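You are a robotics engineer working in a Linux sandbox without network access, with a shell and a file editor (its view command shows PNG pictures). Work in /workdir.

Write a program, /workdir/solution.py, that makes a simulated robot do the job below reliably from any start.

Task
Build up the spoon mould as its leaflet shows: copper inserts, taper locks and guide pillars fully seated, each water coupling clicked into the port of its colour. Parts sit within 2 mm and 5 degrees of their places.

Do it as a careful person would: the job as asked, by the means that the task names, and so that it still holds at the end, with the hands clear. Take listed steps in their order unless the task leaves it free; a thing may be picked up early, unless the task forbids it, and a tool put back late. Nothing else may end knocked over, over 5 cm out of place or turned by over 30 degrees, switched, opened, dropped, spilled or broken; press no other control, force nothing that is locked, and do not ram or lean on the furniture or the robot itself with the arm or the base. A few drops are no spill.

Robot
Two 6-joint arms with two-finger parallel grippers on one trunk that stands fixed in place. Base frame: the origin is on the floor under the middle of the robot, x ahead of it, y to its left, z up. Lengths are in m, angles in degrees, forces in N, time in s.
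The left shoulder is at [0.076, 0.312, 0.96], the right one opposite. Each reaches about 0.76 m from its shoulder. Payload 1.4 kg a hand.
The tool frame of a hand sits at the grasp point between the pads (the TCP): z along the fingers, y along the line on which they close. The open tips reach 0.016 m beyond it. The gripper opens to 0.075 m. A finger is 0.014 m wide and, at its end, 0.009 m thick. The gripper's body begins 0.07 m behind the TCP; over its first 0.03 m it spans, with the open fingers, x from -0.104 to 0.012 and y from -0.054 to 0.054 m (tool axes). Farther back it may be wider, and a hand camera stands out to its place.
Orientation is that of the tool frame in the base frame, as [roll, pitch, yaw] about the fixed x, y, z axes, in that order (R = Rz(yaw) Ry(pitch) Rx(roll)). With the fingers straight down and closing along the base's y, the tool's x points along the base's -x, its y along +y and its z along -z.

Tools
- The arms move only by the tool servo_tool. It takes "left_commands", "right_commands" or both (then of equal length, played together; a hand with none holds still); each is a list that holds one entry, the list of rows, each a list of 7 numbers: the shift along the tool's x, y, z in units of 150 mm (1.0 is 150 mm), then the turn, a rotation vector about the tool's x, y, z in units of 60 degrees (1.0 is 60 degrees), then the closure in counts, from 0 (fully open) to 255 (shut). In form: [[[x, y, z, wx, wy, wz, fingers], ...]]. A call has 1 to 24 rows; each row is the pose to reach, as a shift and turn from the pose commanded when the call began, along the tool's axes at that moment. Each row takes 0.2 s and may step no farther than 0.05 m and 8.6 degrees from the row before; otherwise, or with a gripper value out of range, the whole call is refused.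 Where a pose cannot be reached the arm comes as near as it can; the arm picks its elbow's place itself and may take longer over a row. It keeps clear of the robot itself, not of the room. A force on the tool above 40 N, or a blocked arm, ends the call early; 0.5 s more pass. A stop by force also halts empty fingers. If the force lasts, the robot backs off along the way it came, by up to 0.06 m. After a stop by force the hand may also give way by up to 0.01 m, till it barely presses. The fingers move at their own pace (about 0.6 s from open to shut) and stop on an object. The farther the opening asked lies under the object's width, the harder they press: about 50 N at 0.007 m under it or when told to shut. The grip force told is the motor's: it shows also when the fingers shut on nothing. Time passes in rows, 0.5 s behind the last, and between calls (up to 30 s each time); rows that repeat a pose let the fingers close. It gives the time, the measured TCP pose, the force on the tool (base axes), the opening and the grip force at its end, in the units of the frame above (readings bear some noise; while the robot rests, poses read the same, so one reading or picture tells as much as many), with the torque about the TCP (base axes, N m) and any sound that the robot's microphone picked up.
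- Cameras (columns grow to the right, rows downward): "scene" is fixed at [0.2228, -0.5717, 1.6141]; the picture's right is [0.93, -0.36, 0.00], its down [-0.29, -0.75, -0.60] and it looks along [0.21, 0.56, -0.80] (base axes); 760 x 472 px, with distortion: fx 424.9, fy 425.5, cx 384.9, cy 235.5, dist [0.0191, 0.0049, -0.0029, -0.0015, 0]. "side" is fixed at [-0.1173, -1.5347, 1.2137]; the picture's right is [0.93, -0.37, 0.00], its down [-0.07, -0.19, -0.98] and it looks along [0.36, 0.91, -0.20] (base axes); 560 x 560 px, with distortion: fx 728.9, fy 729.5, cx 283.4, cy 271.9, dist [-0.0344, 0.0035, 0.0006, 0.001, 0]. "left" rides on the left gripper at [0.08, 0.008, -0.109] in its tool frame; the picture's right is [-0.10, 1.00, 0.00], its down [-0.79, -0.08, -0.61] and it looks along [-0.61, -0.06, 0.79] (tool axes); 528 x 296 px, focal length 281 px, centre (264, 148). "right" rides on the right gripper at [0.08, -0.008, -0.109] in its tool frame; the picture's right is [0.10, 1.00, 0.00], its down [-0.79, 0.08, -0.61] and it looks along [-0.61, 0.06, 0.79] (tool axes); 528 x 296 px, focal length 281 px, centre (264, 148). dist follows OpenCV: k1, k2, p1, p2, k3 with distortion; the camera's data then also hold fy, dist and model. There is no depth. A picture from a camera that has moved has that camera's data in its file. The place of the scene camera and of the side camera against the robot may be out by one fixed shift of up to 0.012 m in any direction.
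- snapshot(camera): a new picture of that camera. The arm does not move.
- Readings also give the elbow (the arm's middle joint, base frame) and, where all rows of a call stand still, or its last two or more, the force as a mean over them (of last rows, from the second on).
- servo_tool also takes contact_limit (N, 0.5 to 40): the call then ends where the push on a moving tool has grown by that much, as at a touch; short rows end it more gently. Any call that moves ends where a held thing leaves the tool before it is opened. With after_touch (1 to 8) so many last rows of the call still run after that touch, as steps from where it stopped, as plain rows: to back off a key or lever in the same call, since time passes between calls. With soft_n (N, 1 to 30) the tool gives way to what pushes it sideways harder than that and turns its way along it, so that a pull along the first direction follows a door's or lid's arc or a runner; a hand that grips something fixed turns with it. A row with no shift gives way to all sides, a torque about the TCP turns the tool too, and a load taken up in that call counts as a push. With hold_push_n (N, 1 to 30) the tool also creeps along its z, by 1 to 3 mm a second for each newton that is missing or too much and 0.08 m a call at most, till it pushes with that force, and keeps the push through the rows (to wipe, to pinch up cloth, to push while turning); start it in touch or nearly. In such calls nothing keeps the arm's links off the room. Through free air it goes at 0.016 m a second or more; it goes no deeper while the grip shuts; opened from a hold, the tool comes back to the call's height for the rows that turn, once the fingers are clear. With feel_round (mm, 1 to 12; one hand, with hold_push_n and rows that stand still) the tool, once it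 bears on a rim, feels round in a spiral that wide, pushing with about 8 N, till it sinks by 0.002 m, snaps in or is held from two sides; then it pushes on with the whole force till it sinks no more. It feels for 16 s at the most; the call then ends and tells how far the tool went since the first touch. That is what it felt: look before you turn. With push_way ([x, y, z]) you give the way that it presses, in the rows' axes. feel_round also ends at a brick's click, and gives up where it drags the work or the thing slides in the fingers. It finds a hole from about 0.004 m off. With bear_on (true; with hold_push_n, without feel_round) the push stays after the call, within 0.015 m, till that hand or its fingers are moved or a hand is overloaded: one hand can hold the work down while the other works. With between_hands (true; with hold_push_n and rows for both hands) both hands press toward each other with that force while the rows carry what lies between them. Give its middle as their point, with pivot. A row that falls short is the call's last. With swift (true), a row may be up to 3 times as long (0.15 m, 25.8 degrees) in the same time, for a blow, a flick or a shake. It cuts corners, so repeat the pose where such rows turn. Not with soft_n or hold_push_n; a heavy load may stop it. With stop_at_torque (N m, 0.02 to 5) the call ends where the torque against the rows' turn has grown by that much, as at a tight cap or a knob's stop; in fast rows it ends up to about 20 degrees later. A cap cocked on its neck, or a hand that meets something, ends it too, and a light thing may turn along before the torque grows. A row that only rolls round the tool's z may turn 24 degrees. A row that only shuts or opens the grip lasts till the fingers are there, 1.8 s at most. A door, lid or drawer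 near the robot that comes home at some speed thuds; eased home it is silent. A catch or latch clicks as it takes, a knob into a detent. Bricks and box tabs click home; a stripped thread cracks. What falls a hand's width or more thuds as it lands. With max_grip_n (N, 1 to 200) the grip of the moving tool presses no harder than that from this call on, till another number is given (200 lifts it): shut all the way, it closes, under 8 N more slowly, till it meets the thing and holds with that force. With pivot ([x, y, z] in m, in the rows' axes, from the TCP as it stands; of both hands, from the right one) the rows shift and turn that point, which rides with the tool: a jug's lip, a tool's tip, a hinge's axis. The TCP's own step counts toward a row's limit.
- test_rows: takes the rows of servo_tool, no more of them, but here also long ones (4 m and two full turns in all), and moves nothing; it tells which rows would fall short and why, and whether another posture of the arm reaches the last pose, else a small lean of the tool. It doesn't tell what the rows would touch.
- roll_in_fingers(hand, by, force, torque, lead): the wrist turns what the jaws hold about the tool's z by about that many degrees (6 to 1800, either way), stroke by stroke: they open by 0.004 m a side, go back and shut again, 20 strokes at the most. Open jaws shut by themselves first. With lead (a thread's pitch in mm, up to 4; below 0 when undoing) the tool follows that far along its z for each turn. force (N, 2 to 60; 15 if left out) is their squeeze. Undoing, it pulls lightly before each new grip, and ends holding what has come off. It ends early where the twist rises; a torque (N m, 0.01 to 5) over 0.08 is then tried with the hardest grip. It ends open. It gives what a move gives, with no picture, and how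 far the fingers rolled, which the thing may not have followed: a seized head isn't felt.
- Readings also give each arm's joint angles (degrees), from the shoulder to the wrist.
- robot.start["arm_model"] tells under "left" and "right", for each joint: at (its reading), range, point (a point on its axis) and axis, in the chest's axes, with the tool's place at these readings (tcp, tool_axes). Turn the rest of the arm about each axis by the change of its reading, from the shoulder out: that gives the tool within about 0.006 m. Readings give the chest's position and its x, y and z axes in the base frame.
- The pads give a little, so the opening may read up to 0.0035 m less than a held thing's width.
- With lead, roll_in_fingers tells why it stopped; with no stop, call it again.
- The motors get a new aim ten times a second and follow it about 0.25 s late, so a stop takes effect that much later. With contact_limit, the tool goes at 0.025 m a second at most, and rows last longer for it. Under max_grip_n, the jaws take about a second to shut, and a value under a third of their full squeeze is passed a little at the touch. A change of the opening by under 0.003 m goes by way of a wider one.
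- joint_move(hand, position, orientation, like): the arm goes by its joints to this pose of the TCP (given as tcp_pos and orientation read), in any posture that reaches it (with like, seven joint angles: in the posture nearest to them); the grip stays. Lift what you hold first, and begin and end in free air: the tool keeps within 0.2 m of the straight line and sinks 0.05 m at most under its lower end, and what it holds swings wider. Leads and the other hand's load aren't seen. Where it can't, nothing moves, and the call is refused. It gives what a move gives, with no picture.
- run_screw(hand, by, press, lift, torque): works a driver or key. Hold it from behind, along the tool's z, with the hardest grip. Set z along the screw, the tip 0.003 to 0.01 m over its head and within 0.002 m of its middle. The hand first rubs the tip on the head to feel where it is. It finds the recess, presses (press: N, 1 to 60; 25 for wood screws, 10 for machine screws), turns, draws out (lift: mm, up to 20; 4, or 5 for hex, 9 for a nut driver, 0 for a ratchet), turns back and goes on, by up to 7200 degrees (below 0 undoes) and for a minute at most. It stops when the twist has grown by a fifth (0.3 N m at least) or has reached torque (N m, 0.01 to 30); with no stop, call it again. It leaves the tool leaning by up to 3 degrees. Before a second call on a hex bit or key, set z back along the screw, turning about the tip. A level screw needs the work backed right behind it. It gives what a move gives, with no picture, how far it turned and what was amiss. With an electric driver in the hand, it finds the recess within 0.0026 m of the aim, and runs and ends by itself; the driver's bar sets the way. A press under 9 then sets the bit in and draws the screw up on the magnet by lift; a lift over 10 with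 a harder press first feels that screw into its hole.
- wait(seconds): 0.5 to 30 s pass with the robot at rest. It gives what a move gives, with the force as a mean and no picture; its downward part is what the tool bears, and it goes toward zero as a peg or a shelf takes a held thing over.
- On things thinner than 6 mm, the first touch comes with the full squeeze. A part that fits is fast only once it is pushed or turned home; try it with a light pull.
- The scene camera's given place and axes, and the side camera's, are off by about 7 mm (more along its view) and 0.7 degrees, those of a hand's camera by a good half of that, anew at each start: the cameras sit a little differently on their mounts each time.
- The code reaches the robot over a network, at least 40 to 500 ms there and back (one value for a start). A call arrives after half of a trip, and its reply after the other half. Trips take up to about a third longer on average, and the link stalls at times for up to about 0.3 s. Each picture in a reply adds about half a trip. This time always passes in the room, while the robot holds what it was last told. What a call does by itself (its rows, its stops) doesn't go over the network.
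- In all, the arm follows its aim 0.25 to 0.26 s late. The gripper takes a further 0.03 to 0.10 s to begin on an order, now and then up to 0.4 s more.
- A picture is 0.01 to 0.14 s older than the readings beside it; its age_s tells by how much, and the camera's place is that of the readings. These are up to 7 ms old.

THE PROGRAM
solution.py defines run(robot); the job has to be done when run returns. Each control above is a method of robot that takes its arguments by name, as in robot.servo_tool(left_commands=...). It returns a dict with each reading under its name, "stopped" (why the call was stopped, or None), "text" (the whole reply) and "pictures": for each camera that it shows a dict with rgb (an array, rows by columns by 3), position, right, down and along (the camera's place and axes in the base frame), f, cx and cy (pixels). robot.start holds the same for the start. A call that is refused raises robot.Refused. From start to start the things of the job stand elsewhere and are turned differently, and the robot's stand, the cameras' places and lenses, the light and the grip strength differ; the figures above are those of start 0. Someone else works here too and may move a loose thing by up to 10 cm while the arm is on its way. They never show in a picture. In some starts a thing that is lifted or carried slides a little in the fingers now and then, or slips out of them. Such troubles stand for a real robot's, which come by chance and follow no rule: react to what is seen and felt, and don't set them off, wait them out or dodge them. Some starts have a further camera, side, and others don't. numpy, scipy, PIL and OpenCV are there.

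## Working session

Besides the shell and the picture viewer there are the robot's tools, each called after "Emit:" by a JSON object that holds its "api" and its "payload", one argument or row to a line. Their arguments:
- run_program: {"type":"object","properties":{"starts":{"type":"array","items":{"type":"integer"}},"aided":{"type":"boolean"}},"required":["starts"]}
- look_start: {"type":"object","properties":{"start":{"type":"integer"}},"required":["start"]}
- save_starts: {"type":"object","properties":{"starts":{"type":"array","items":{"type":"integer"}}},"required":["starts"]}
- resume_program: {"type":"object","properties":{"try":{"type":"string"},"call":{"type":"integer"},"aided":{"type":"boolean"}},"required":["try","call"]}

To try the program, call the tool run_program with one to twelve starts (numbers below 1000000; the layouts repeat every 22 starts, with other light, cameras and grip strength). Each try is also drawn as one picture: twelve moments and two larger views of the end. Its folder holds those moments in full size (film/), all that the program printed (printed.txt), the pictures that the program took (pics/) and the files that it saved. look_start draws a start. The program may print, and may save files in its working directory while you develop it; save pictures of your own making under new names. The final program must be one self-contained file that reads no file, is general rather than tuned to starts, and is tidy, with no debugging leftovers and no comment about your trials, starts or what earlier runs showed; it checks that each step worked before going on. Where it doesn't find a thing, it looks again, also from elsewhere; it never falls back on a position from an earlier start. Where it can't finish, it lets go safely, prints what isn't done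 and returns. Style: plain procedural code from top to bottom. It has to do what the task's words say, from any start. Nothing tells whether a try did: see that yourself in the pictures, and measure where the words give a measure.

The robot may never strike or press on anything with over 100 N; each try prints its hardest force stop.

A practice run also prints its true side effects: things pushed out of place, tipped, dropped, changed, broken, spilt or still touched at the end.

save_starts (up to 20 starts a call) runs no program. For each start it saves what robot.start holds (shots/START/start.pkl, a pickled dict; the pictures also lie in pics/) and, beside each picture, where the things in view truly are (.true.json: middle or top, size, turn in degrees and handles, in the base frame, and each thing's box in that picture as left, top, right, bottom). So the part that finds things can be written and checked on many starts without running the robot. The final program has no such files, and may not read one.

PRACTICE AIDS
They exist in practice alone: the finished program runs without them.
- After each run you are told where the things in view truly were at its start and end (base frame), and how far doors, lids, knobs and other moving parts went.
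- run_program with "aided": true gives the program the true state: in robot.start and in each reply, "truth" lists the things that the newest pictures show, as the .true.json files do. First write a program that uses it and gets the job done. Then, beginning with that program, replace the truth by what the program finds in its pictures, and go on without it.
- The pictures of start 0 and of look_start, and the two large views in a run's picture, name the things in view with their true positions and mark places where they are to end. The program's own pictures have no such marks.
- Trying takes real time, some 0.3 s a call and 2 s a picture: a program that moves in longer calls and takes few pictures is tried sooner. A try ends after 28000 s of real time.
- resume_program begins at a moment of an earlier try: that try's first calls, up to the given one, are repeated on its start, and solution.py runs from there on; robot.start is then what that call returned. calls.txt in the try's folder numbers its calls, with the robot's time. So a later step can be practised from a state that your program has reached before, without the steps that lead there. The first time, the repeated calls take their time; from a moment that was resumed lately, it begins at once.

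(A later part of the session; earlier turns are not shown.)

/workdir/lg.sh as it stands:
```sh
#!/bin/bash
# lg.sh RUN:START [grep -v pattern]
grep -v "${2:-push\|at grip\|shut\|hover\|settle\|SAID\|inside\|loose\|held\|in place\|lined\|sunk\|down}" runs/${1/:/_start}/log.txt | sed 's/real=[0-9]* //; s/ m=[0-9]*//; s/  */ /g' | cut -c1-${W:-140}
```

```bash
cd /workdir; cat src/8_plan.py src/9_look.py
```

```text
# ---------------------------------------------------------------- choosing grips and moves

GRIP_POINT = np.array([0.002, 0.0, 0.011])
# Grips from the side: height of the pads' middle and the part's width there (mm), and what the grip costs.
COUPLING_GRIPS = [(23.5, 19, 0), (29, 19, 2), (41.5, 9.5, 4), (43.5, 9.5, 5)]
SIDE_GRIPS = {'insert': [(13, 62, 0), (24.3, 62, 0), (13, 38, 0), (24.3, 38, 0)], 'red': COUPLING_GRIPS, 'blue': COUPLING_GRIPS,
              'lock': [(18.5, 26, 0), (23, 26, 2), (31, 23, 5), (34, 23, 8)],
              'pillar': [(45, 16, 0), (54, 16, 0.3), (64, 16, 2), (70, 16, 6)],
              'thick': [(45, 20, 0), (54, 20, 0.3), (64, 20, 2), (70, 20, 6)]}
# How deep the hand has to take a part before it lets go, and what it costs not to take it all the way.
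RELEASE_DEPTHS = {'insert': [(0.002, 0), (-0.002, 5)], 'lock': [(0.006, 0), (0.001, 3), (-0.003, 6)],
                  'red': [(0.014, 0), (0.006, 4)], 'blue': [(0.014, 0), (0.006, 4)],
                  'pillar': [(0.026, 0), (0.012, 4)], 'thick': [(0.026, 0), (0.012, 4)]}
FIELD_LOW, FIELD_STEP, FIELD_SIZE = np.array([-0.46, -0.60, -0.048]), 0.004, (205, 290, 76)


def distance_field(things, field=None):
    """A grid of the distances to the nearest thing, up to 3 cm."""
    field = np.full(FIELD_SIZE, 0.03, np.float32) if field is None else field.copy()
    for thing in things:
        extent = np.abs(thing.inward[:3, :3].T) @ thing.half + 0.034
        low, high = (np.clip((thing.middle + way * extent - FIELD_LOW) / FIELD_STEP, 0, FIELD_SIZE).astype(int) for way in (-1, 1))
        for first in range(low[0], high[0], 12):
            cells = (slice(first, min(first + 12, high[0])), *map(slice, low[1:], high[1:]))
            field[cells] = np.minimum(field[cells], distances(thing, FIELD_LOW + FIELD_STEP * np.moveaxis(np.mgrid[cells], 0, -1)))
    return field


def field_without(part):
    return distance_field(bodies(part), S.field)


def room(field, poses, points, floor=TABLE):
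    """For each pose, the smallest distance of these points to the table or a thing."""
    least = np.empty(len(poses))
    for first in range(0, len(poses), 200):
        placed = apply_each(poses[first:first + 200], points)
        near = placed[..., 2] - floor
        cells = np.clip((placed - FIELD_LOW) / FIELD_STEP, 0, np.subtract(FIELD_SIZE, 1))
        close = field[tuple(np.moveaxis(cells.astype(int), -1, 0))] < 0.029
        near[close] = np.minimum(near[close], map_coordinates(field, cells[close].T, order=1))
        least[first:first + 200] = near.min(1)
    return np.minimum(least, 0.03)


def hold_at(R, height):
    """The hand's pose in a part's frame, with the middle of the pads on its axis at this height (mm)."""
    return frame(R, UP * height * MM - R @ GRIP_POINT)


def spun(kind, hold, stops):
    """The hand's poses that give the same hold, turned about the part's axis."""
    return np.array([hold] if kind == 'insert' else [frame(rot_z(spin)) @ hold for spin in np.arange(0, 360, 7.5 if stops else 15)])


def grips_for(kind, stops):
    """The ways to hold a part; the more stops on the table are allowed, the more unusual ways."""
    grips, own = [], part_blocks(Record(kind=kind, shape=SHAPES[kind], pose=np.eye(4)))
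    tilts = np.r_[-40:35:5, 35:78:2.5 if stops else 5]
    tilts = np.r_[tilts, -180:-40:10, 80:180:10] if stops > 1 else tilts
    for height, width, cost in SIDE_GRIPS[kind]:
        for tilt in tilts:
            ways = [(spin, 0) for spin in {62: (90, -90), 38: (0, 180)}.get(width, (0,))]
            ways += [(0, 4)] if stops == 1 and kind != 'insert' and tilt > 52 else []
            for spin, short in ways:
                hold = shifted(hold_at(hand_axes(spin, tilt), height), [-short * MM, 0, 0])
                gap = clearance(apply(hold, fingers_at(width * MM + 0.008)), own, floor=-1) / MM
                if gap > -0.5 and (-45 < tilt < 80 or cost != 2):
                    grips.append(Record(holds=spun(kind, hold, stops), width=width * MM, cost=cost + short + max(0, 3 - gap) ** 2 / 2))
                    grips[-1].note = (spin + short, float(tilt), height) #DEV
    if stops > 1 and kind in ('lock', 'red', 'blue'):
        for way in (90, -90):
            hold = hold_at(rot_y(90) @ rot_z(way), SHAPES[kind].height / MM / 2)
            grips.append(Record(holds=spun(kind, hold, stops), width=SHAPES[kind].height, cost=4))
            grips[-1].note = 'ends' #DEV
    return grips


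def strain(arm, hands, width, field):
    """How awkward each pose of the hand is: near to things, to the end of the reach or to a failure. Infinite if impossible."""
    cost = np.full(len(hands), np.inf)
    good = np.flatnonzero(hands[:, 2, 2] < -0.2)
    q, spare = true_joints(arm, hands[good])
    good, q, spare = (x[spare.min(1) > 0] for x in (good, q, spare))
    fingers = room(field, hands[good], fingers_at(width), TABLE - 0.006) / MM
    good, q, spare, fingers = (x[fingers > -2.5] for x in (good, q, spare, fingers))
    body = room(field, hands[good], BODY_POINTS * MM) / MM
    terms = [(10 - fingers) / 5, (3 - fingers) / 1.2, (25 - body) / 10, (7 - body) / 2, (55 - q[:, 2]) / 15, (EASY_ELBOW - q[:, 2]) / 4,
             np.maximum(0, 12 - spare[:, [0, 1, 3, 4, 5]]).sum(1) / 6, np.abs(hands[good, 2, 1]) / 0.15]
    cost[good] = (np.maximum(terms, 0) ** 2).sum(0) + np.where(body < -3, np.inf, 0)
    for failed in S.failures:
        change = hands[good] - failed
        cost[good] += 3 * np.exp(-(change[:, :3, :3] ** 2).sum((1, 2)) / 0.3 - (length(change[:, :3, 3]) / 0.012) ** 2)
    return cost


def skewed(hands, skew):
    """Poses of the hand turned about the middle of its pads: round the upright, then round its heading.

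    Shutting the fingers turns the part to suit them.
    """
    turned = frame(rot_z(skew[0])) @ hands
    cants = Rotation.from_rotvec(np.cross(turned[..., :3, 1], UP).reshape(-1, 3) * skew[1], degrees=True).as_matrix()
    turned[..., :3, :3] = cants.reshape(turned[..., :3, :3].shape) @ turned[..., :3, :3]
    return shifted(turned, (hands - turned)[..., :3, :] @ np.r_[GRIP_POINT, 1])


def grip_strains(poses, grips, wanted, field, every=1, skew=(0, 0)):
    """Strain and best hold for each pose of a part, arm and wanted grip, of every so many holds."""
    cost = np.full((len(poses), 2, len(grips)), np.inf)
    spin = np.zeros(cost.shape, int)
    for g, grip in enumerate(grips):
        hands, width = poses[:, None] @ grip.holds[::every], min(0.075, grip.width + 0.010 + length(skew) / 6000)
        level = np.abs(hands[..., 2, 1]) < 0.2
        hands = skewed(hands[level], skew) if any(skew) and level.any() else hands[level]
        for a in np.flatnonzero(wanted[:, g]):
            each = np.full(level.shape, np.inf)
            each[level] = strain(S.arms[a], hands, width, field)
            cost[:, a, g], spin[:, a, g] = each.min(1), every * each.argmin(1)
    return cost, spin


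def seat_costs(place, grips, wanted, field):
    """Cost, best hold and depth of seating a part, for each arm and grip."""
    depths, extras = np.array(RELEASE_DEPTHS[place.kind]).T
    poses = np.array([shifted(mouth_pose(place), -UP * depth) for depth in depths])
    cost, spin = grip_strains(poses, grips, wanted, field)
    tilts = np.array([180 - lean(grip.holds[0]) for grip in grips])
    cost += extras[:, None, None] + np.abs(tilts - 20) / 40
    for a, arm in enumerate(S.arms):
        for g in np.flatnonzero(np.isfinite(cost[:, a]).any(0)):
            above = shifted(mouth_pose(place), UP * 0.025) @ grips[g].holds[spin[:, a, g]]
            cost[true_joints(arm, above)[1].min(1) <= 0, a, g] = np.inf
    best = cost.argmin(0)
    return cost.min(0), np.take_along_axis(spin, best[None], 0)[0], depths[best]


def spare_poses(kind, fallen, field, shunned):
    """Poses in which a part may be set down on the free table before the robot, and what each costs."""
    spots = np.array([frame(p=(x, y, TABLE)) for x in (-0.19, -0.163, -0.135, -0.09, -0.05) for y in np.arange(-0.35, 0.281, 0.035)])
    spots = spots[[all(length((spot[:3, 3] - point)[:2]) > 0.05 for point in shunned) for spot in spots]]
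    poses = []
    for posture in rests(kind, False) + [pose for pose in rests(kind, True) if fallen and 80 < lean(pose) < 100]:
        posture = shifted(posture, -apply(posture, UP * SHAPES[kind].height / 2) * [1, 1, 0])
        poses.append((spots if lean(posture) < 20 else spots[len(poses) % 3::3]) @ posture)
    poses = np.vstack(poses)
    gap = room(field, poses, SHAPES[kind].points, -1)
    return poses[gap > 0.012], (0.03 - gap[gap > 0.012]) / 0.012


def pick_costs(part, grips, field, skews=((0, 0),)):
    """Cost, best hold and best skew of picking up a part, for each arm and grip."""
    wanted = np.full((2, len(grips)), part.in_hand is None)
    cost, spin = np.array([grip_strains(part.pose[None], grips, wanted, field, skew=skew) for skew in skews])[:, :, 0].swapaxes(0, 1)
    cost += (length(skews)[:, None, None] / 8) ** 2 + [grip.cost for grip in grips]
    best = cost.argmin(0)
    return cost.min(0), np.take_along_axis(spin, best[None], 0)[0].astype(int), np.array(skews)[best]


def best_move(part, place, field, stops, shunned=()):
    """The first move of the cheapest way for a part into a place, or without one just out of the way.

    It may take up to so many stops on the table, which keep away from the shunned points.
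    """
    grips = grips_for(part.kind, stops)
    if part.in_hand is not None:
        grips.append(Record(holds=spun(part.kind, inverse(part.in_hand), stops), width=part.width, cost=0))
        grips[-1].note = 'held' #DEV
    pick, pick_spin, skew = pick_costs(part, grips, field)
    pick[[arm.held is part for arm in S.arms], -1] = 0
    wanted = np.isfinite(pick) | (stops > 0)
    onward, spin, depth = seat_costs(place, grips, wanted, field) if place else np.zeros((3, 2, len(grips)))
    goal = np.tile(mouth_pose(place) if place else np.eye(4), (2, len(grips), 1, 1))
    best = Record(cost=math.inf)
    for stop in range(0 if place else 1, stops + 1):
        if stop == 1:
            if part.in_hand is None and pick.min() > 4:
                skews = [(angle, 0) for angle in span(24, 12)] if part.fallen or part.kind == 'insert' else [(0, angle) for angle in span(18, 9)]
                pick, pick_spin, skew = pick_costs(part, grips, field, skews)
            poses, pose_cost = spare_poses(part.kind, stops > 1, field, shunned)
            wanted = (pick < pick.min() + 8) | (onward < onward.min() + 4) & (place is not None) | (stops > 1)
            table, table_spin = grip_strains(poses, grips, wanted, field, 4)
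        if stop:
            pause = (table + onward + [grip.cost for grip in grips]).min((1, 2)) + pose_cost + (8 if part.kind in COUPLINGS else 4)
            choice = (table + pause[:, None, None]).argmin(0)
            onward, spin = (np.take_along_axis(x, choice[None], 0)[0] for x in (table + pause[:, None, None], table_spin))
            goal = poses[choice]
        total = pick + onward
        a, g = np.unravel_index(total.argmin(), total.shape)
        if total[a, g] < best.cost:
            hold = grips[g].holds[pick_spin[a, g]]
            best = Record(cost=total[a, g], arm=S.arms[a], part=part, place=None if stop else place, depth=depth[a, g], hold=hold,
                          skew=skew[a, g], width=grips[g].width, goal=goal[a, g] @ grips[g].holds[spin[a, g]] @ inverse(hold))
            best.note = (stop, grips[g].note, skew[a, g].tolist(), round(float(pick[a, g]), 1), round(float(onward[a, g]), 1)) #DEV
        if best.cost < min(pick.min(), 10) + 6 + 4 * stop or stop and not np.isfinite(pick).any() or not np.isfinite(onward).any():
            break
    return best


def stops_for(part):
    return 3 if part.fallen else 1


def clearing_move(part, place, cost):
    """A move that takes another loose part out of the way, if that is what makes this one so hard."""
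    others = [other for other in loose_parts() if other is not part]
    move = best_move(part, place, distance_field(bodies(part, *others), S.field), stops_for(part))
    if not others or not move.cost < cost - 8:
        return None
    points = np.vstack([apply(pose @ move.hold, hand_points(move.width + 0.010)) for pose in (part.pose, move.goal)])
    blocker = min(others, key=lambda other: clearance(points, part_blocks(other), 1, -1))
    move = best_move(blocker, None, field_without(blocker), stops_for(blocker), points[::25])
    return move if move.cost < cost else None


def choose_move(place):
    """The best next move towards filling a place, or None."""
    parts = held_parts() or [part for part in loose_parts() if part.kind == place.kind]
    best = Record(cost=math.inf)
    for direct in (True, False):
        for part in parts if best.cost > 6 else []:
            move = best_move(part, place, field_without(part), 0 if direct else stops_for(part))
            move.cost += part.takes
            best = move if move.cost < best.cost else best
    if best.cost > 14 and parts and not held_parts():
        best = clearing_move(best.part if best.cost < math.inf else parts[0], place, best.cost) or best
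    return best if best.cost < math.inf else None


def shut_in(part):
    """Whether the parts that are seated before it would make a part much harder to pick up."""
    last = max(i for i, place in enumerate(S.places) if place.kind == part.kind)
    seated = [Record(kind=place.kind, shape=SHAPES[place.kind], pose=seat_pose(place)) for place in S.places[:last]]
    field = field_without(part)
    later = distance_field([body for other in seated for body in part_blocks(other)], field)
    if pick_costs(part, grips_for(part.kind, 0), later)[0].min() < 5:
        return False
    grips = grips_for(part.kind, stops_for(part))
    return pick_costs(part, grips, later)[0].min() > pick_costs(part, grips, field)[0].min() + 4


# ---------------------------------------------------------------- looking round

# Views of the first look round: target x and y (mm), distance, steepness and swing.
SURVEY = {'left': [(-20, 30, 0.40, 55, 0), (-130, 170, 0.36, 72, -25), (-60, 260, 0.34, 65, 15), (90, 220, 0.32, 58, 5),
                   (-130, -60, 0.36, 62, 0), (70, 0, 0.33, 50, -10), (110, 70, 0.26, 70, -20), (0, 60, 0.24, 30, 25), (-20, 100, 0.26, 38, -45)],
          'right': [(-20, -40, 0.40, 55, 0), (-130, -230, 0.36, 72, 25), (70, -260, 0.32, 58, -5), (-130, 0, 0.36, 62, 0),
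                    (70, -80, 0.33, 50, 10), (110, -70, 0.26, 70, 20), (0, -60, 0.24, 30, -25), (-20, -150, 0.26, 38, 45)]}


def locate_mould():
    """The mould's pose in the base frame, or None. The arms make way for the fixed cameras if they have to."""
    pictures = S.robot.start['pictures']
    for x, y, z, heading in ((0.25, 0.42, 1.0, 0), (0.10, 0.52, 1.05, 60), (0.22, 0.22, 1.08, 0), (0.36, 0.40, 1.08, -10), (0.25, 0.42, 1.0, 0)):
        for name in ('scene', 'side', 'left', 'right'):
            pose = find_mould(make_view(pictures[name])) if name in pictures else None
            if pose is not None:
                return pose
        for arm in S.arms:
            joint_move(arm, backward(arm.side, frame(hand_axes(heading * arm.side, 5), [x, y * arm.side, z])))
        pictures = {name: S.robot.snapshot(camera=name)['pictures'][name] for name in pictures}
    return None


def learn_from(view, doubts):
    """Place a view by the mould in it, and calibrate its arm by that."""
    arm = view.arm
    view.pose = tool_pose(arm, view.q) @ arm.mount
    cover_fingers(view, 4)
    view.placed = sight_mould(view, doubts)
    if view.placed:
        floor = np.diag(np.r_[np.radians([0.15] * 3), [0.0007] * 3] ** 2)
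        scatter = np.linalg.inv(view.placed.information + np.eye(6)) + floor
        arm.sights.append(Record(q=view.q, pose=view.pose, weight=np.linalg.inv(np.linalg.cholesky(scatter))))
        calibrate(arm)


def arrive(arm, M):
    travel(arm, M)
    return True


def survey(arm):
    """Look at the mould and the table from all round, and calibrate an arm by the mould."""
    views, measured = [], False
    for x, y, *how in SURVEY[arm.name]:
        M = viewpoint(arm, np.array([x * MM, y * MM, TABLE / 2]), *how)
        if M is not None and repeat(arrive, 2, arm, M):
            views.append(hand_view(arm, 0))
            measured = measured or measure_mount(arm, views)
            learn_from(views[-1], (8,) if len(arm.sights) < 2 else (0, 8))
    for view in views:
        if not view.placed:
            learn_from(view, (0, 3))
    arm.table = table_colour(views)
    for view in views:
        label(view)
    return views


def cover_hand(view, arm):
    """Take another arm's hand out of a view."""
    M, finger = tool_pose(arm), FINGER_POINTS + [0, arm.width / MM / 2, 0]
    for body in (finger, finger * [1, -1, 1], BODY_POINTS[BODY_POINTS[:, 0] <= 12], BODY_POINTS[BODY_POINTS[:, 0] > 12]):
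        if apply(inverse(view.pose) @ M, body * MM)[:, 2].min() > 0.02:
            cover(view, apply(M, body * MM), 2)


def loose_parts():
    return [part for part in S.parts if part.pose is not None and not part.seated and part.in_hand is None]


def lose(part):
    part.last_spot, part.pose, part.in_hand, part.seated = part.pose[:3, 3], None, None, False


def notice_gaps(view, without):
    """Count the parts as lost that this view should show and does not."""
    for part in loose_parts():
        (colour, probes), things = COLOURS[part.kind], scenery(part)
        shown = colours_at([view], apply(part.pose, np.array(probes) * MM), things)[0]
        if part is not without and UNSEEN not in shown and colour not in shown and length((part.pose - view.pose)[:3, 3]) < 0.45:
            found = fit([view], open_outline(part.shape, part.pose, things), part.pose, part.pose, [0.3, 0.3, 1, 0.003, 0.003, 0.002])
            note('   gap?', part.kind, part.pose[:2, 3] / MM, shown, round(found.share, 2), found.count) #DEV
            if found.share < 0.35 and found.count > 30:
                lose(part)


def placed_view(arm, subject=None):
    """A hand view that is put right by the mould in it, if enough of that shows. So is the arm's pose."""
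    view = hand_view(arm)
    cover_hand(view, other_arm(arm))
    free = view.free.copy()
    if arm.held is not None:
        arm.held.pose = tool_pose(arm) @ arm.held.in_hand
    for part in S.parts:
        if part.pose is not None and not part.seated and apply(inverse(view.pose) @ part.pose, part.shape.points)[:, 2].min() > 0.02:
            cover(view, apply(part.pose, part.shape.points), 3)
    view.placed = sight_mould(view, (0, 3))
    view.edges, view.sighted, view.state = edge_pixels(view, mould_outline, np.eye(4))[1], S.log[-1], pickle.dumps([(p.pose, p.seated, p.in_hand) for p in S.parts]) #DEV
    view.free = free
    if view.placed:
        arm.fix = view.pose @ inverse(tool_pose(arm) @ arm.mount) @ arm.fix
    label(view)
    notice_gaps(view, subject)
    return view


def look_at(target, distance, steepness, swings, subject=None, across=(0, 0, 0)):
    """Views of a spot by the nearer arm, or by the one that is at work if it is not much farther."""
    arm, views = min(S.arms, key=lambda one: length(shoulder_of(one) - target) + 0.15 * parked(one)), []
    for swing in swings:
        arm.closure = 0
        M = viewpoint(arm, target, distance, steepness, swing, across=across)
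        if M is not None and repeat(arrive, 2, arm, M):
            views.append(placed_view(arm, subject))
    return views


def groove_depths(view, pose, things, way):
    """How far the brass narrows in the middle of one end of a coupling, for each flank in view (mm)."""
    side = rot_z(bearing(apply(inverse(pose), view.pose[:3, 3])) + 90)[:, 0]
    brass = np.maximum(view.arm.table[1] - tints(view)[..., 1], 0)
    heights = 23 + way * np.array([11.5, 12.3, 13, 15.5, 16.5, 17.5, 19.7, 20.3, 21])
    depths = []
    for flank in (side, -side):
        points = apply(pose, (heights[:, None, None] * UP + np.arange(6.5, 1.9, -0.25)[:, None] * flank) * MM)
        if in_sight(view, points[:, 4:12].reshape(-1, 3), things).all():
            inward = np.maximum.accumulate(sample(brass, project(view, points)), 1)
            radii = 0.25 * np.clip(inward / max(np.median(inward[:, -1]), 0.2), 0, 1).sum(1).reshape(3, 3).mean(1)
            depths.append((radii[0] + radii[2]) / 2 - radii[1])
    return depths


def check_ends(part):
    """Look at a coupling from the side, and turn its pose round if the groove is at the other end."""
    evidence, things = 0.0, scenery(part)
    for swing in (-25, 25, 70):
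        middle = frame(p=apply(part.pose, UP * part.shape.height / 2))
        for view in look_at(middle[:3, 3], 0.17, 15 + 0.6 * min(lean(part.pose), 180 - lean(part.pose)), [swing], part, part.pose[:3, 2]):
            moves = move_grid(view.pose, span(1.5, 0.75), span(1.5, 0.75), 0, 0, 0, 0)
            found = search([view], open_outline(part.shape, part.pose, things), part.pose, moves, middle, [2, 2, 2, 0.002, 0.002, 0.002], 2)
            for way in (1, -1) if found.share > 0.5 else ():
                evidence += way * np.clip(np.array(groove_depths(view, found.pose, things, way)) - 0.3, -0.4, 0.4).sum()
            eye = apply(inverse(found.pose), view.pose[:3, 3]) - UP * 0.023; mark([view], part, found.pose) #DEV
            note(f'   ends v{len(S.views) - 1} share {found.share:.2f} d {length(eye):.2f} el {bearing([length(eye[:2]), eye[2]]):.0f}', [np.round(groove_depths(view, found.pose, things, way), 2).tolist() for way in (1, -1)], round(evidence, 2)) #DEV
        if abs(evidence) > 0.8:
            break
    if evidence < 0:
        part.pose = part.pose @ frame(rot_x(180), UP * part.shape.height)
        part.fallen = True


def lost_parts():
    return sorted((part for part in S.parts if part.pose is None), key=lambda part: part.searches)


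def take_stock(views, cells, inspected):
    """Give the lost parts their poses where the views leave no doubt. Returns a spot that needs a closer look, or None."""
    for fallen in (False, True):
        doubts = []
        for kind in ('insert', 'lock', 'red', 'blue', 'pillar'):
            lost = [part for part in lost_parts() if part.kind.replace('thick', 'pillar') == kind]
            for found in find_parts(views, kind, fallen, len(lost), cells) if lost else []:
                spot = apply(found.pose, UP * found.shape.height / 2)
                looked = any(length(spot - other) < 0.03 for other in inspected)
                part = next((part for part in lost if part.pose is None and part.kind == found.kind), None)
                note(f'   stock {found.kind} fallen={fallen} merit {found.merit:.2f} views {found.views} colour {found.colour:.2f} at', spot / MM, f'lean {lean(found.pose):.0f} looked={looked}', [round(f.merit, 2) for f in found.fits]) #DEV
                enough = (0.6 if fallen else 0.53) if looked else math.inf if fallen or found.views < 2 else SURE
                if part is not None and found.merit > enough:
                    part.pose, part.fallen = found.pose, lean(found.pose) > 20
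                    part.confirmed = part.last_spot is not None and length(found.pose[:3, 3] - part.last_spot) < 0.005
                elif part is not None and not looked:
                    doubts.append((found.merit, spot, part))
        doubts = [doubt for doubt in doubts if doubt[2].pose is None and doubt[0] > (0.45 if fallen else 0.5)]
        if doubts:
            return max(doubts, key=lambda doubt: doubt[0])[1]
    return None


def search_table(views):
    """Look until no part is lost, beginning round the spot where one was last."""
    inspected, visited, spots = [], [], open_cells(0.04)
    cells, sought = open_cells(0.003), lost_parts()
    for turn_number in range(10):
        around = lost_parts()[0].last_spot
        near = cells[:, 2] == TABLE if around is None else length(cells[:, :2] - around[:2]) < 0.125 + 0.06 * turn_number
        doubt = take_stock(views, cells[near], inspected) if views else None
        if not lost_parts():
            break
        if doubt is not None:
            inspected.append(doubt)
            views = views + look_at(doubt, 0.2, 50, (-30, 30))
            continue
        seen = sum(in_sight(view, spots + UP * 0.012, scenery()) * 1.0 for view in views) + np.zeros(len(spots))
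        seen += sum(3 * (length(spots - spot) < 0.08) for spot in visited) + (0 if around is None else length(spots - around) / 0.06)
        visited.append(spots[seen.argmin()])
        views = views + look_at(visited[-1], 0.34, 65, (-20, 20))
    for part in sought:
        part.searches = part.searches + 1 if part.pose is None else 0
        if part.pose is not None and part.fallen and part.kind in COUPLINGS:
            check_ends(part)
```

```bash
cd /workdir; W=200 ./lg.sh 033:182 zzzz | awk '/MOVE lock \[120.9/,/MOVE red/'; echo; W=200 ./lg.sh 033:194 zzzz | awk '/MOVE lock/,/MOVE red/' | head -90
```

```text
MOVE lock [120.9 202.6] -> [-72. -0.] left 2.2 (0, (0, 45.0, 18.5), [0, 0], 0.7, 1.5) [t=438 cpu=97 v=41]
 loose 0.08 0.13 68 0.0 [0.6 0.4 0.1] [True]
 gap? blue [-16.3 225.6] [4 4] 0.89 44
 gap? blue [-16.3 225.6] [4 4] 0.73 44
 stock lock fallen=False merit 0.80 views 2 colour 0.80 at [133.1 230. -21.8] lean 0 looked=False [0.8]
MOVE lock [133.1 230. ] -> [-72. -0.] left 5.9 (0, (0, 52.5, 23), [0, 0], 5.1, 0.8) [t=462 cpu=101 v=44]
 loose 0.92 0.9 77 0.83 [ 0.1 0.4 -0.5] [True]
 lined [0.7 2.7 0.3] [-0.2 -0.3 0.7 -0.9 0.1 0.4] [ 1. 1. 1. -1. 1. 1.]
 lined [-0.4 0.7 1. ] [-0.1 -0.3 0.5 -0.3 -0. 0.2] [ 1. 1. 1. -1. 1. 1.]
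 sunk [ 4. -0.1 9.3] [ 0. -0.9 0.4 -1. 0.1 0.3]
 at grip [ 8.2 -1.3 6.1]
Trying again: the fingers did not get to the part
MOVE lock [133.2 230.4] -> [-72. -0.] left 9.7 (0, (0, 45.0, 31), [0, 0], 8.1, 0.6) [t=488 cpu=104 v=45]
 loose 0.94 0.94 65 0.87 [-0.8 0.1 0.1] [False]
 lined [0. 0.6 1.5] [-0.1 -0.5 0.9 -0.7 -0.1 -0. ] [ 1. 1. 1. -1. -1. -1.]
 lined [0.7 0.9 1.5] [-0. -0.4 0.8 -0.8 0.1 -0.1] [ 1. 1. 1. -1. -1. -1.]
 sunk [-2.6 0.3 -2.1] [-0. -0.6 1.5 -0.8 -0.1 -0.1]
 at grip [-2.6 0.3 -2.1]
 shut 0.0001
Trying again: the fingers did not close on the part
MOVE lock [133.2 230.4] -> [-72. -0.] left 11.7 (0, (0, 45.0, 18.5), [0, 0], 8.2, 1.5) [t=506 cpu=107 v=46]
 loose 0.0 0.01 77 0.0 [ 0. -0.1 -0. ] [False]
 gap? blue [-16.3 225.6] [4 4] 0.91 44
 gap? blue [-16.3 225.6] [4 4] 0.8 45
 stock lock fallen=True merit 0.62 views 1 colour 0.44 at [254.1 247.4 -24.8] lean 97 looked=False [0.62, 0.62]
 stock lock fallen=True merit 0.67 views 3 colour 0.74 at [254.7 247.7 -26.5] lean 91 looked=True [0.67, 0.6]
MOVE red [124.2 267.4] -> [ 24. 147.8] left 2.8 (0, (0, 45.0, 29), [0, 0], 2.0, 0.8) [t=554 cpu=138 v=51]

MOVE lock [-77.8 293.2] -> [72. 0.] left 1.3 (0, (0, 40.0, 18.5), [0, 0], 0.0, 1.3) [t=331 cpu=91 v=34]
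 loose 0.98 1.0 82 0.82 [-0.8 0.2 0.4] [True]
 lined [ 0.9 -2.1 -0.8] [ 0.3 0.3 -0.5 0.5 0. -0.2] [-1. 1. 1. -1. -1. -1.]
 lined [-1.1 -0.4 -0. ] [ 0.1 -0.1 0.1 0.3 0.2 -0.1] [-1. 1. 1. -1. -1. -1.]
 sunk [-1.5 -0.5 -0.5] [ 0.1 -0.1 -0.1 0.6 -0. -0.3]
 at grip [-1.5 -0.5 -0.5]
 shut 0.0256
 hover [ 4.4 -4.1 20. ] True [-0.3 0.2 -0.3 -0.3 3.7 0.1]
 held 0.85 55 [-0. -0. 0. 1.3 0.1 -0.6] 0.82 56 [ 0.4 -12.5 -0.3 3. 0.2 -2. ]
 settle [5.5, 0.4] down [-0.4 0.5 -2.2] lean 1.3 depth 10
 push 2 [-2.1 -2.1 -3.4] [-10.4, 4.6, 0.7]
 push 3 [-0.3 -0.9 -0.6] [8.3, -3.7, -0.2]
 held 0.59 29 [ 0. -0. -0. -0.6 0. 0.8] 0.66 29 [ 0.2 20. -0.2 -0.6 -0.2 0.8]
 inside [ 0.8 0.3 -10.2] True
 in place 0.89 55 rise 0.6 lean 0.1 [0. 0.3] [True]
MOVE lock [215.8 251.7] -> [-72. 0.] left 14.5 (0, (0, 62.5, 34), [0, 0], 13.4, 1.1) [t=369 cpu=98 v=38]
 loose 0.93 0.93 59 0.83 [-0.5 -2.5 0. ] [False]
 lined [-0.5 4.2 1.2] [-0.4 -0.4 0.6 -0.3 -0.2 0.2] [ 1. 1. -1. -1. -1. 1.]
 lined [0.6 0.2 2.2] [ 0. -0.4 0.5 -0.5 0.2 0.1] [ 1. 1. -1. -1. -1. 1.]
 sunk [-0.8 -0.5 -0.5] [ 0. -0.2 0.5 -0.1 0. 0.2]
 at grip [-0.8 -0.5 -0.5]
 shut 0.0002
Trying again: the fingers did not close on the part
MOVE lock [215.8 251.7] -> [-72. 0.] left 17.9 (0, (0, 62.5, 34), [0, 0], 15.8, 1.1) [t=391 cpu=116 v=39]
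 loose 0.84 0.8 51 0.8 [-2. -1.5 -0.5] [False]
 lined [ 3.2 -1.2 7.5] [ 0.1 0.2 -1.6 0.8 -0.2 -0. ] [-1. 1. -1. -1. -1. 1.]
 lined [ 0.2 -0.6 3.2] [ 0.1 -0.5 0.4 -0.1 0.1 0.2] [-1. 1. -1. -1. -1. 1.]
 lined [-1.8 -0. -3.5] [ 0. -0.1 0.7 -0.1 0.2 -0.1] [-1. 1. -1. -1. -1. 1.]
 lined [-1.4 0.3 -3. ] [ 0. 0. 0.3 0.2 0.2 -0.2] [-1. 1. -1. -1. -1. 1.]
 lined [0.8 0.2 1.7] [ 0. -0. -0.3 0.1 0.2 -0.1] [-1. 1. -1. -1. -1. 1.]
 sunk [-1.1 0.3 -3.7] [ 0. 0.4 -0.4 0.4 0.2 -0. ]
 at grip [-1.1 0.3 -3.7]
 shut 0.0
Trying again: the fingers did not close on the part
MOVE lock [215.8 251.7] -> [-72. 0.] left 20.8 (0, (4, 60.0, 31), [0, 0], 17.8, 1.0) [t=425 cpu=132 v=40]
 loose 0.2 0.3 70 0.65 [-0.3 -0.6 -0.5] [False]
 stock lock fallen=False merit 0.72 views 2 colour 0.80 at [211.3 250.7 -22.4] lean 0 looked=False [0.72]
MOVE lock [211.3 250.7] -> [-72. -0.] left 17.6 (0, (0, 60.0, 31), [0, 0], 14.6, 1.0) [t=453 cpu=139 v=43]
 loose 0.94 0.94 53 0.82 [-0.2 -2. -0.4] [False]
 lined [0.9 4.5 7. ] [-0.4 -0.7 0. 0.3 0. -0. ] [ 1. 1. -1. -1. 1. 1.]
 lined [1.6 1.4 2.1] [-0.1 0.3 -0.7 -0. -0. 0.2] [ 1. 1. -1. -1. 1. 1.]
 lined [1.6 0.8 3. ] [-0.1 0.3 -1. 0.3 -0.2 0.2] [ 1. 1. -1. -1. 1. 1.]
 lined [-2.3 -0.1 -5. ] [-0.1 0.2 0.3 0.2 -0.4 0.2] [ 1. 1. -1. -1. 1. 1.]
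 lined [ 1.3 -0.6 1.3] [ 0.1 0.6 -1.3 0.6 0.1 0. ] [ 1. 1. -1. -1. 1. 1.]
 sunk [ 2.7 -0.4 6.9] [ 0.1 -0.1 -0.8 0.2 0.1 0. ]
 at grip [ 2.1 -0.9 -0.6]
 shut 0.0
Trying again: the fingers did not close on the part
MOVE lock [211.3 250.7] -> [-72. -0.] left 21.3 (0, (0, 60.0, 31), [0, 0], 17.3, 1.0) [t=482 cpu=155 v=44]
 loose 0.83 0.85 46 0.8 [-0.9 1.9 -1.2] [False]
 lined [ 5. -2.2 12.1] [ 0.2 -0.3 -1.2 -0.1 0.1 0. ] [-1. 1. -1. -1. 1. 1.]
 lined [-1.1 -0.6 -2.8] [ 0. 0.3 -0.2 0.3 -0.1 0. ] [-1. 1. -1. -1. 1. 1.]
 lined [1.7 0.5 5. ] [ 0. -0.1 -0.6 0.3 0.2 -0. ] [-1. 1. -1. -1. 1. 1.]
 lined [-0.6 0.2 -3.5] [-0. 0.4 -0.1 0. 0. 0. ] [-1. 1. -1. -1. 1. 1.]
 sunk [-1. 0.5 -2. ] [-0. 0. 0.2 0. 0. -0. ]
 at grip [-1. 0.5 -2. ]
 shut 0.0173
 hover [ 4.9 -1.6 13.5] True [-0.1 -0.2 0.3 -0.8 0.8 -0.6]
 held 0.66 67 [-0. -0. 0. 3.9 0.1 -0.1] 0.87 67 [-0.2 0.1 0.4 5.5 -0.1 -3.6]
 held 0.86 111 [-0.1 0. 0.1 4.6 0.2 -2.7] 0.89 109 [-0.3 -0.6 0.5 4.8 0. -2.9]
 settle [6.5, 0.6] down [-0.3 -0.4 -2. ] lean 1.2 depth 12
 push 2 [-0.5 0.3 -3.5] [-4.7, 3.6, 2.6]
 push 3 [ 0.1 -0.2 -0.5] [0.0, -0.1, 6.4]
 held 0.87 40 [-0. 0.1 0. 0.7 -0.3 -0.5] 0.85 40 [-0.1 1. 0.1 1.2 -0.3 -1.2]
 inside [ 4.3 -0.1 -11.4] True
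 in place 0.71 39 rise 0.3 lean 0.2 [0.2 0.4] [True]
MOVE red [-98.3 131.3] -> [ 24. 147.8] left 2.4 (0, (0, 25.0, 29), [0, 0], 2.2, 0.2) [t=548 cpu=164 v=49]
```

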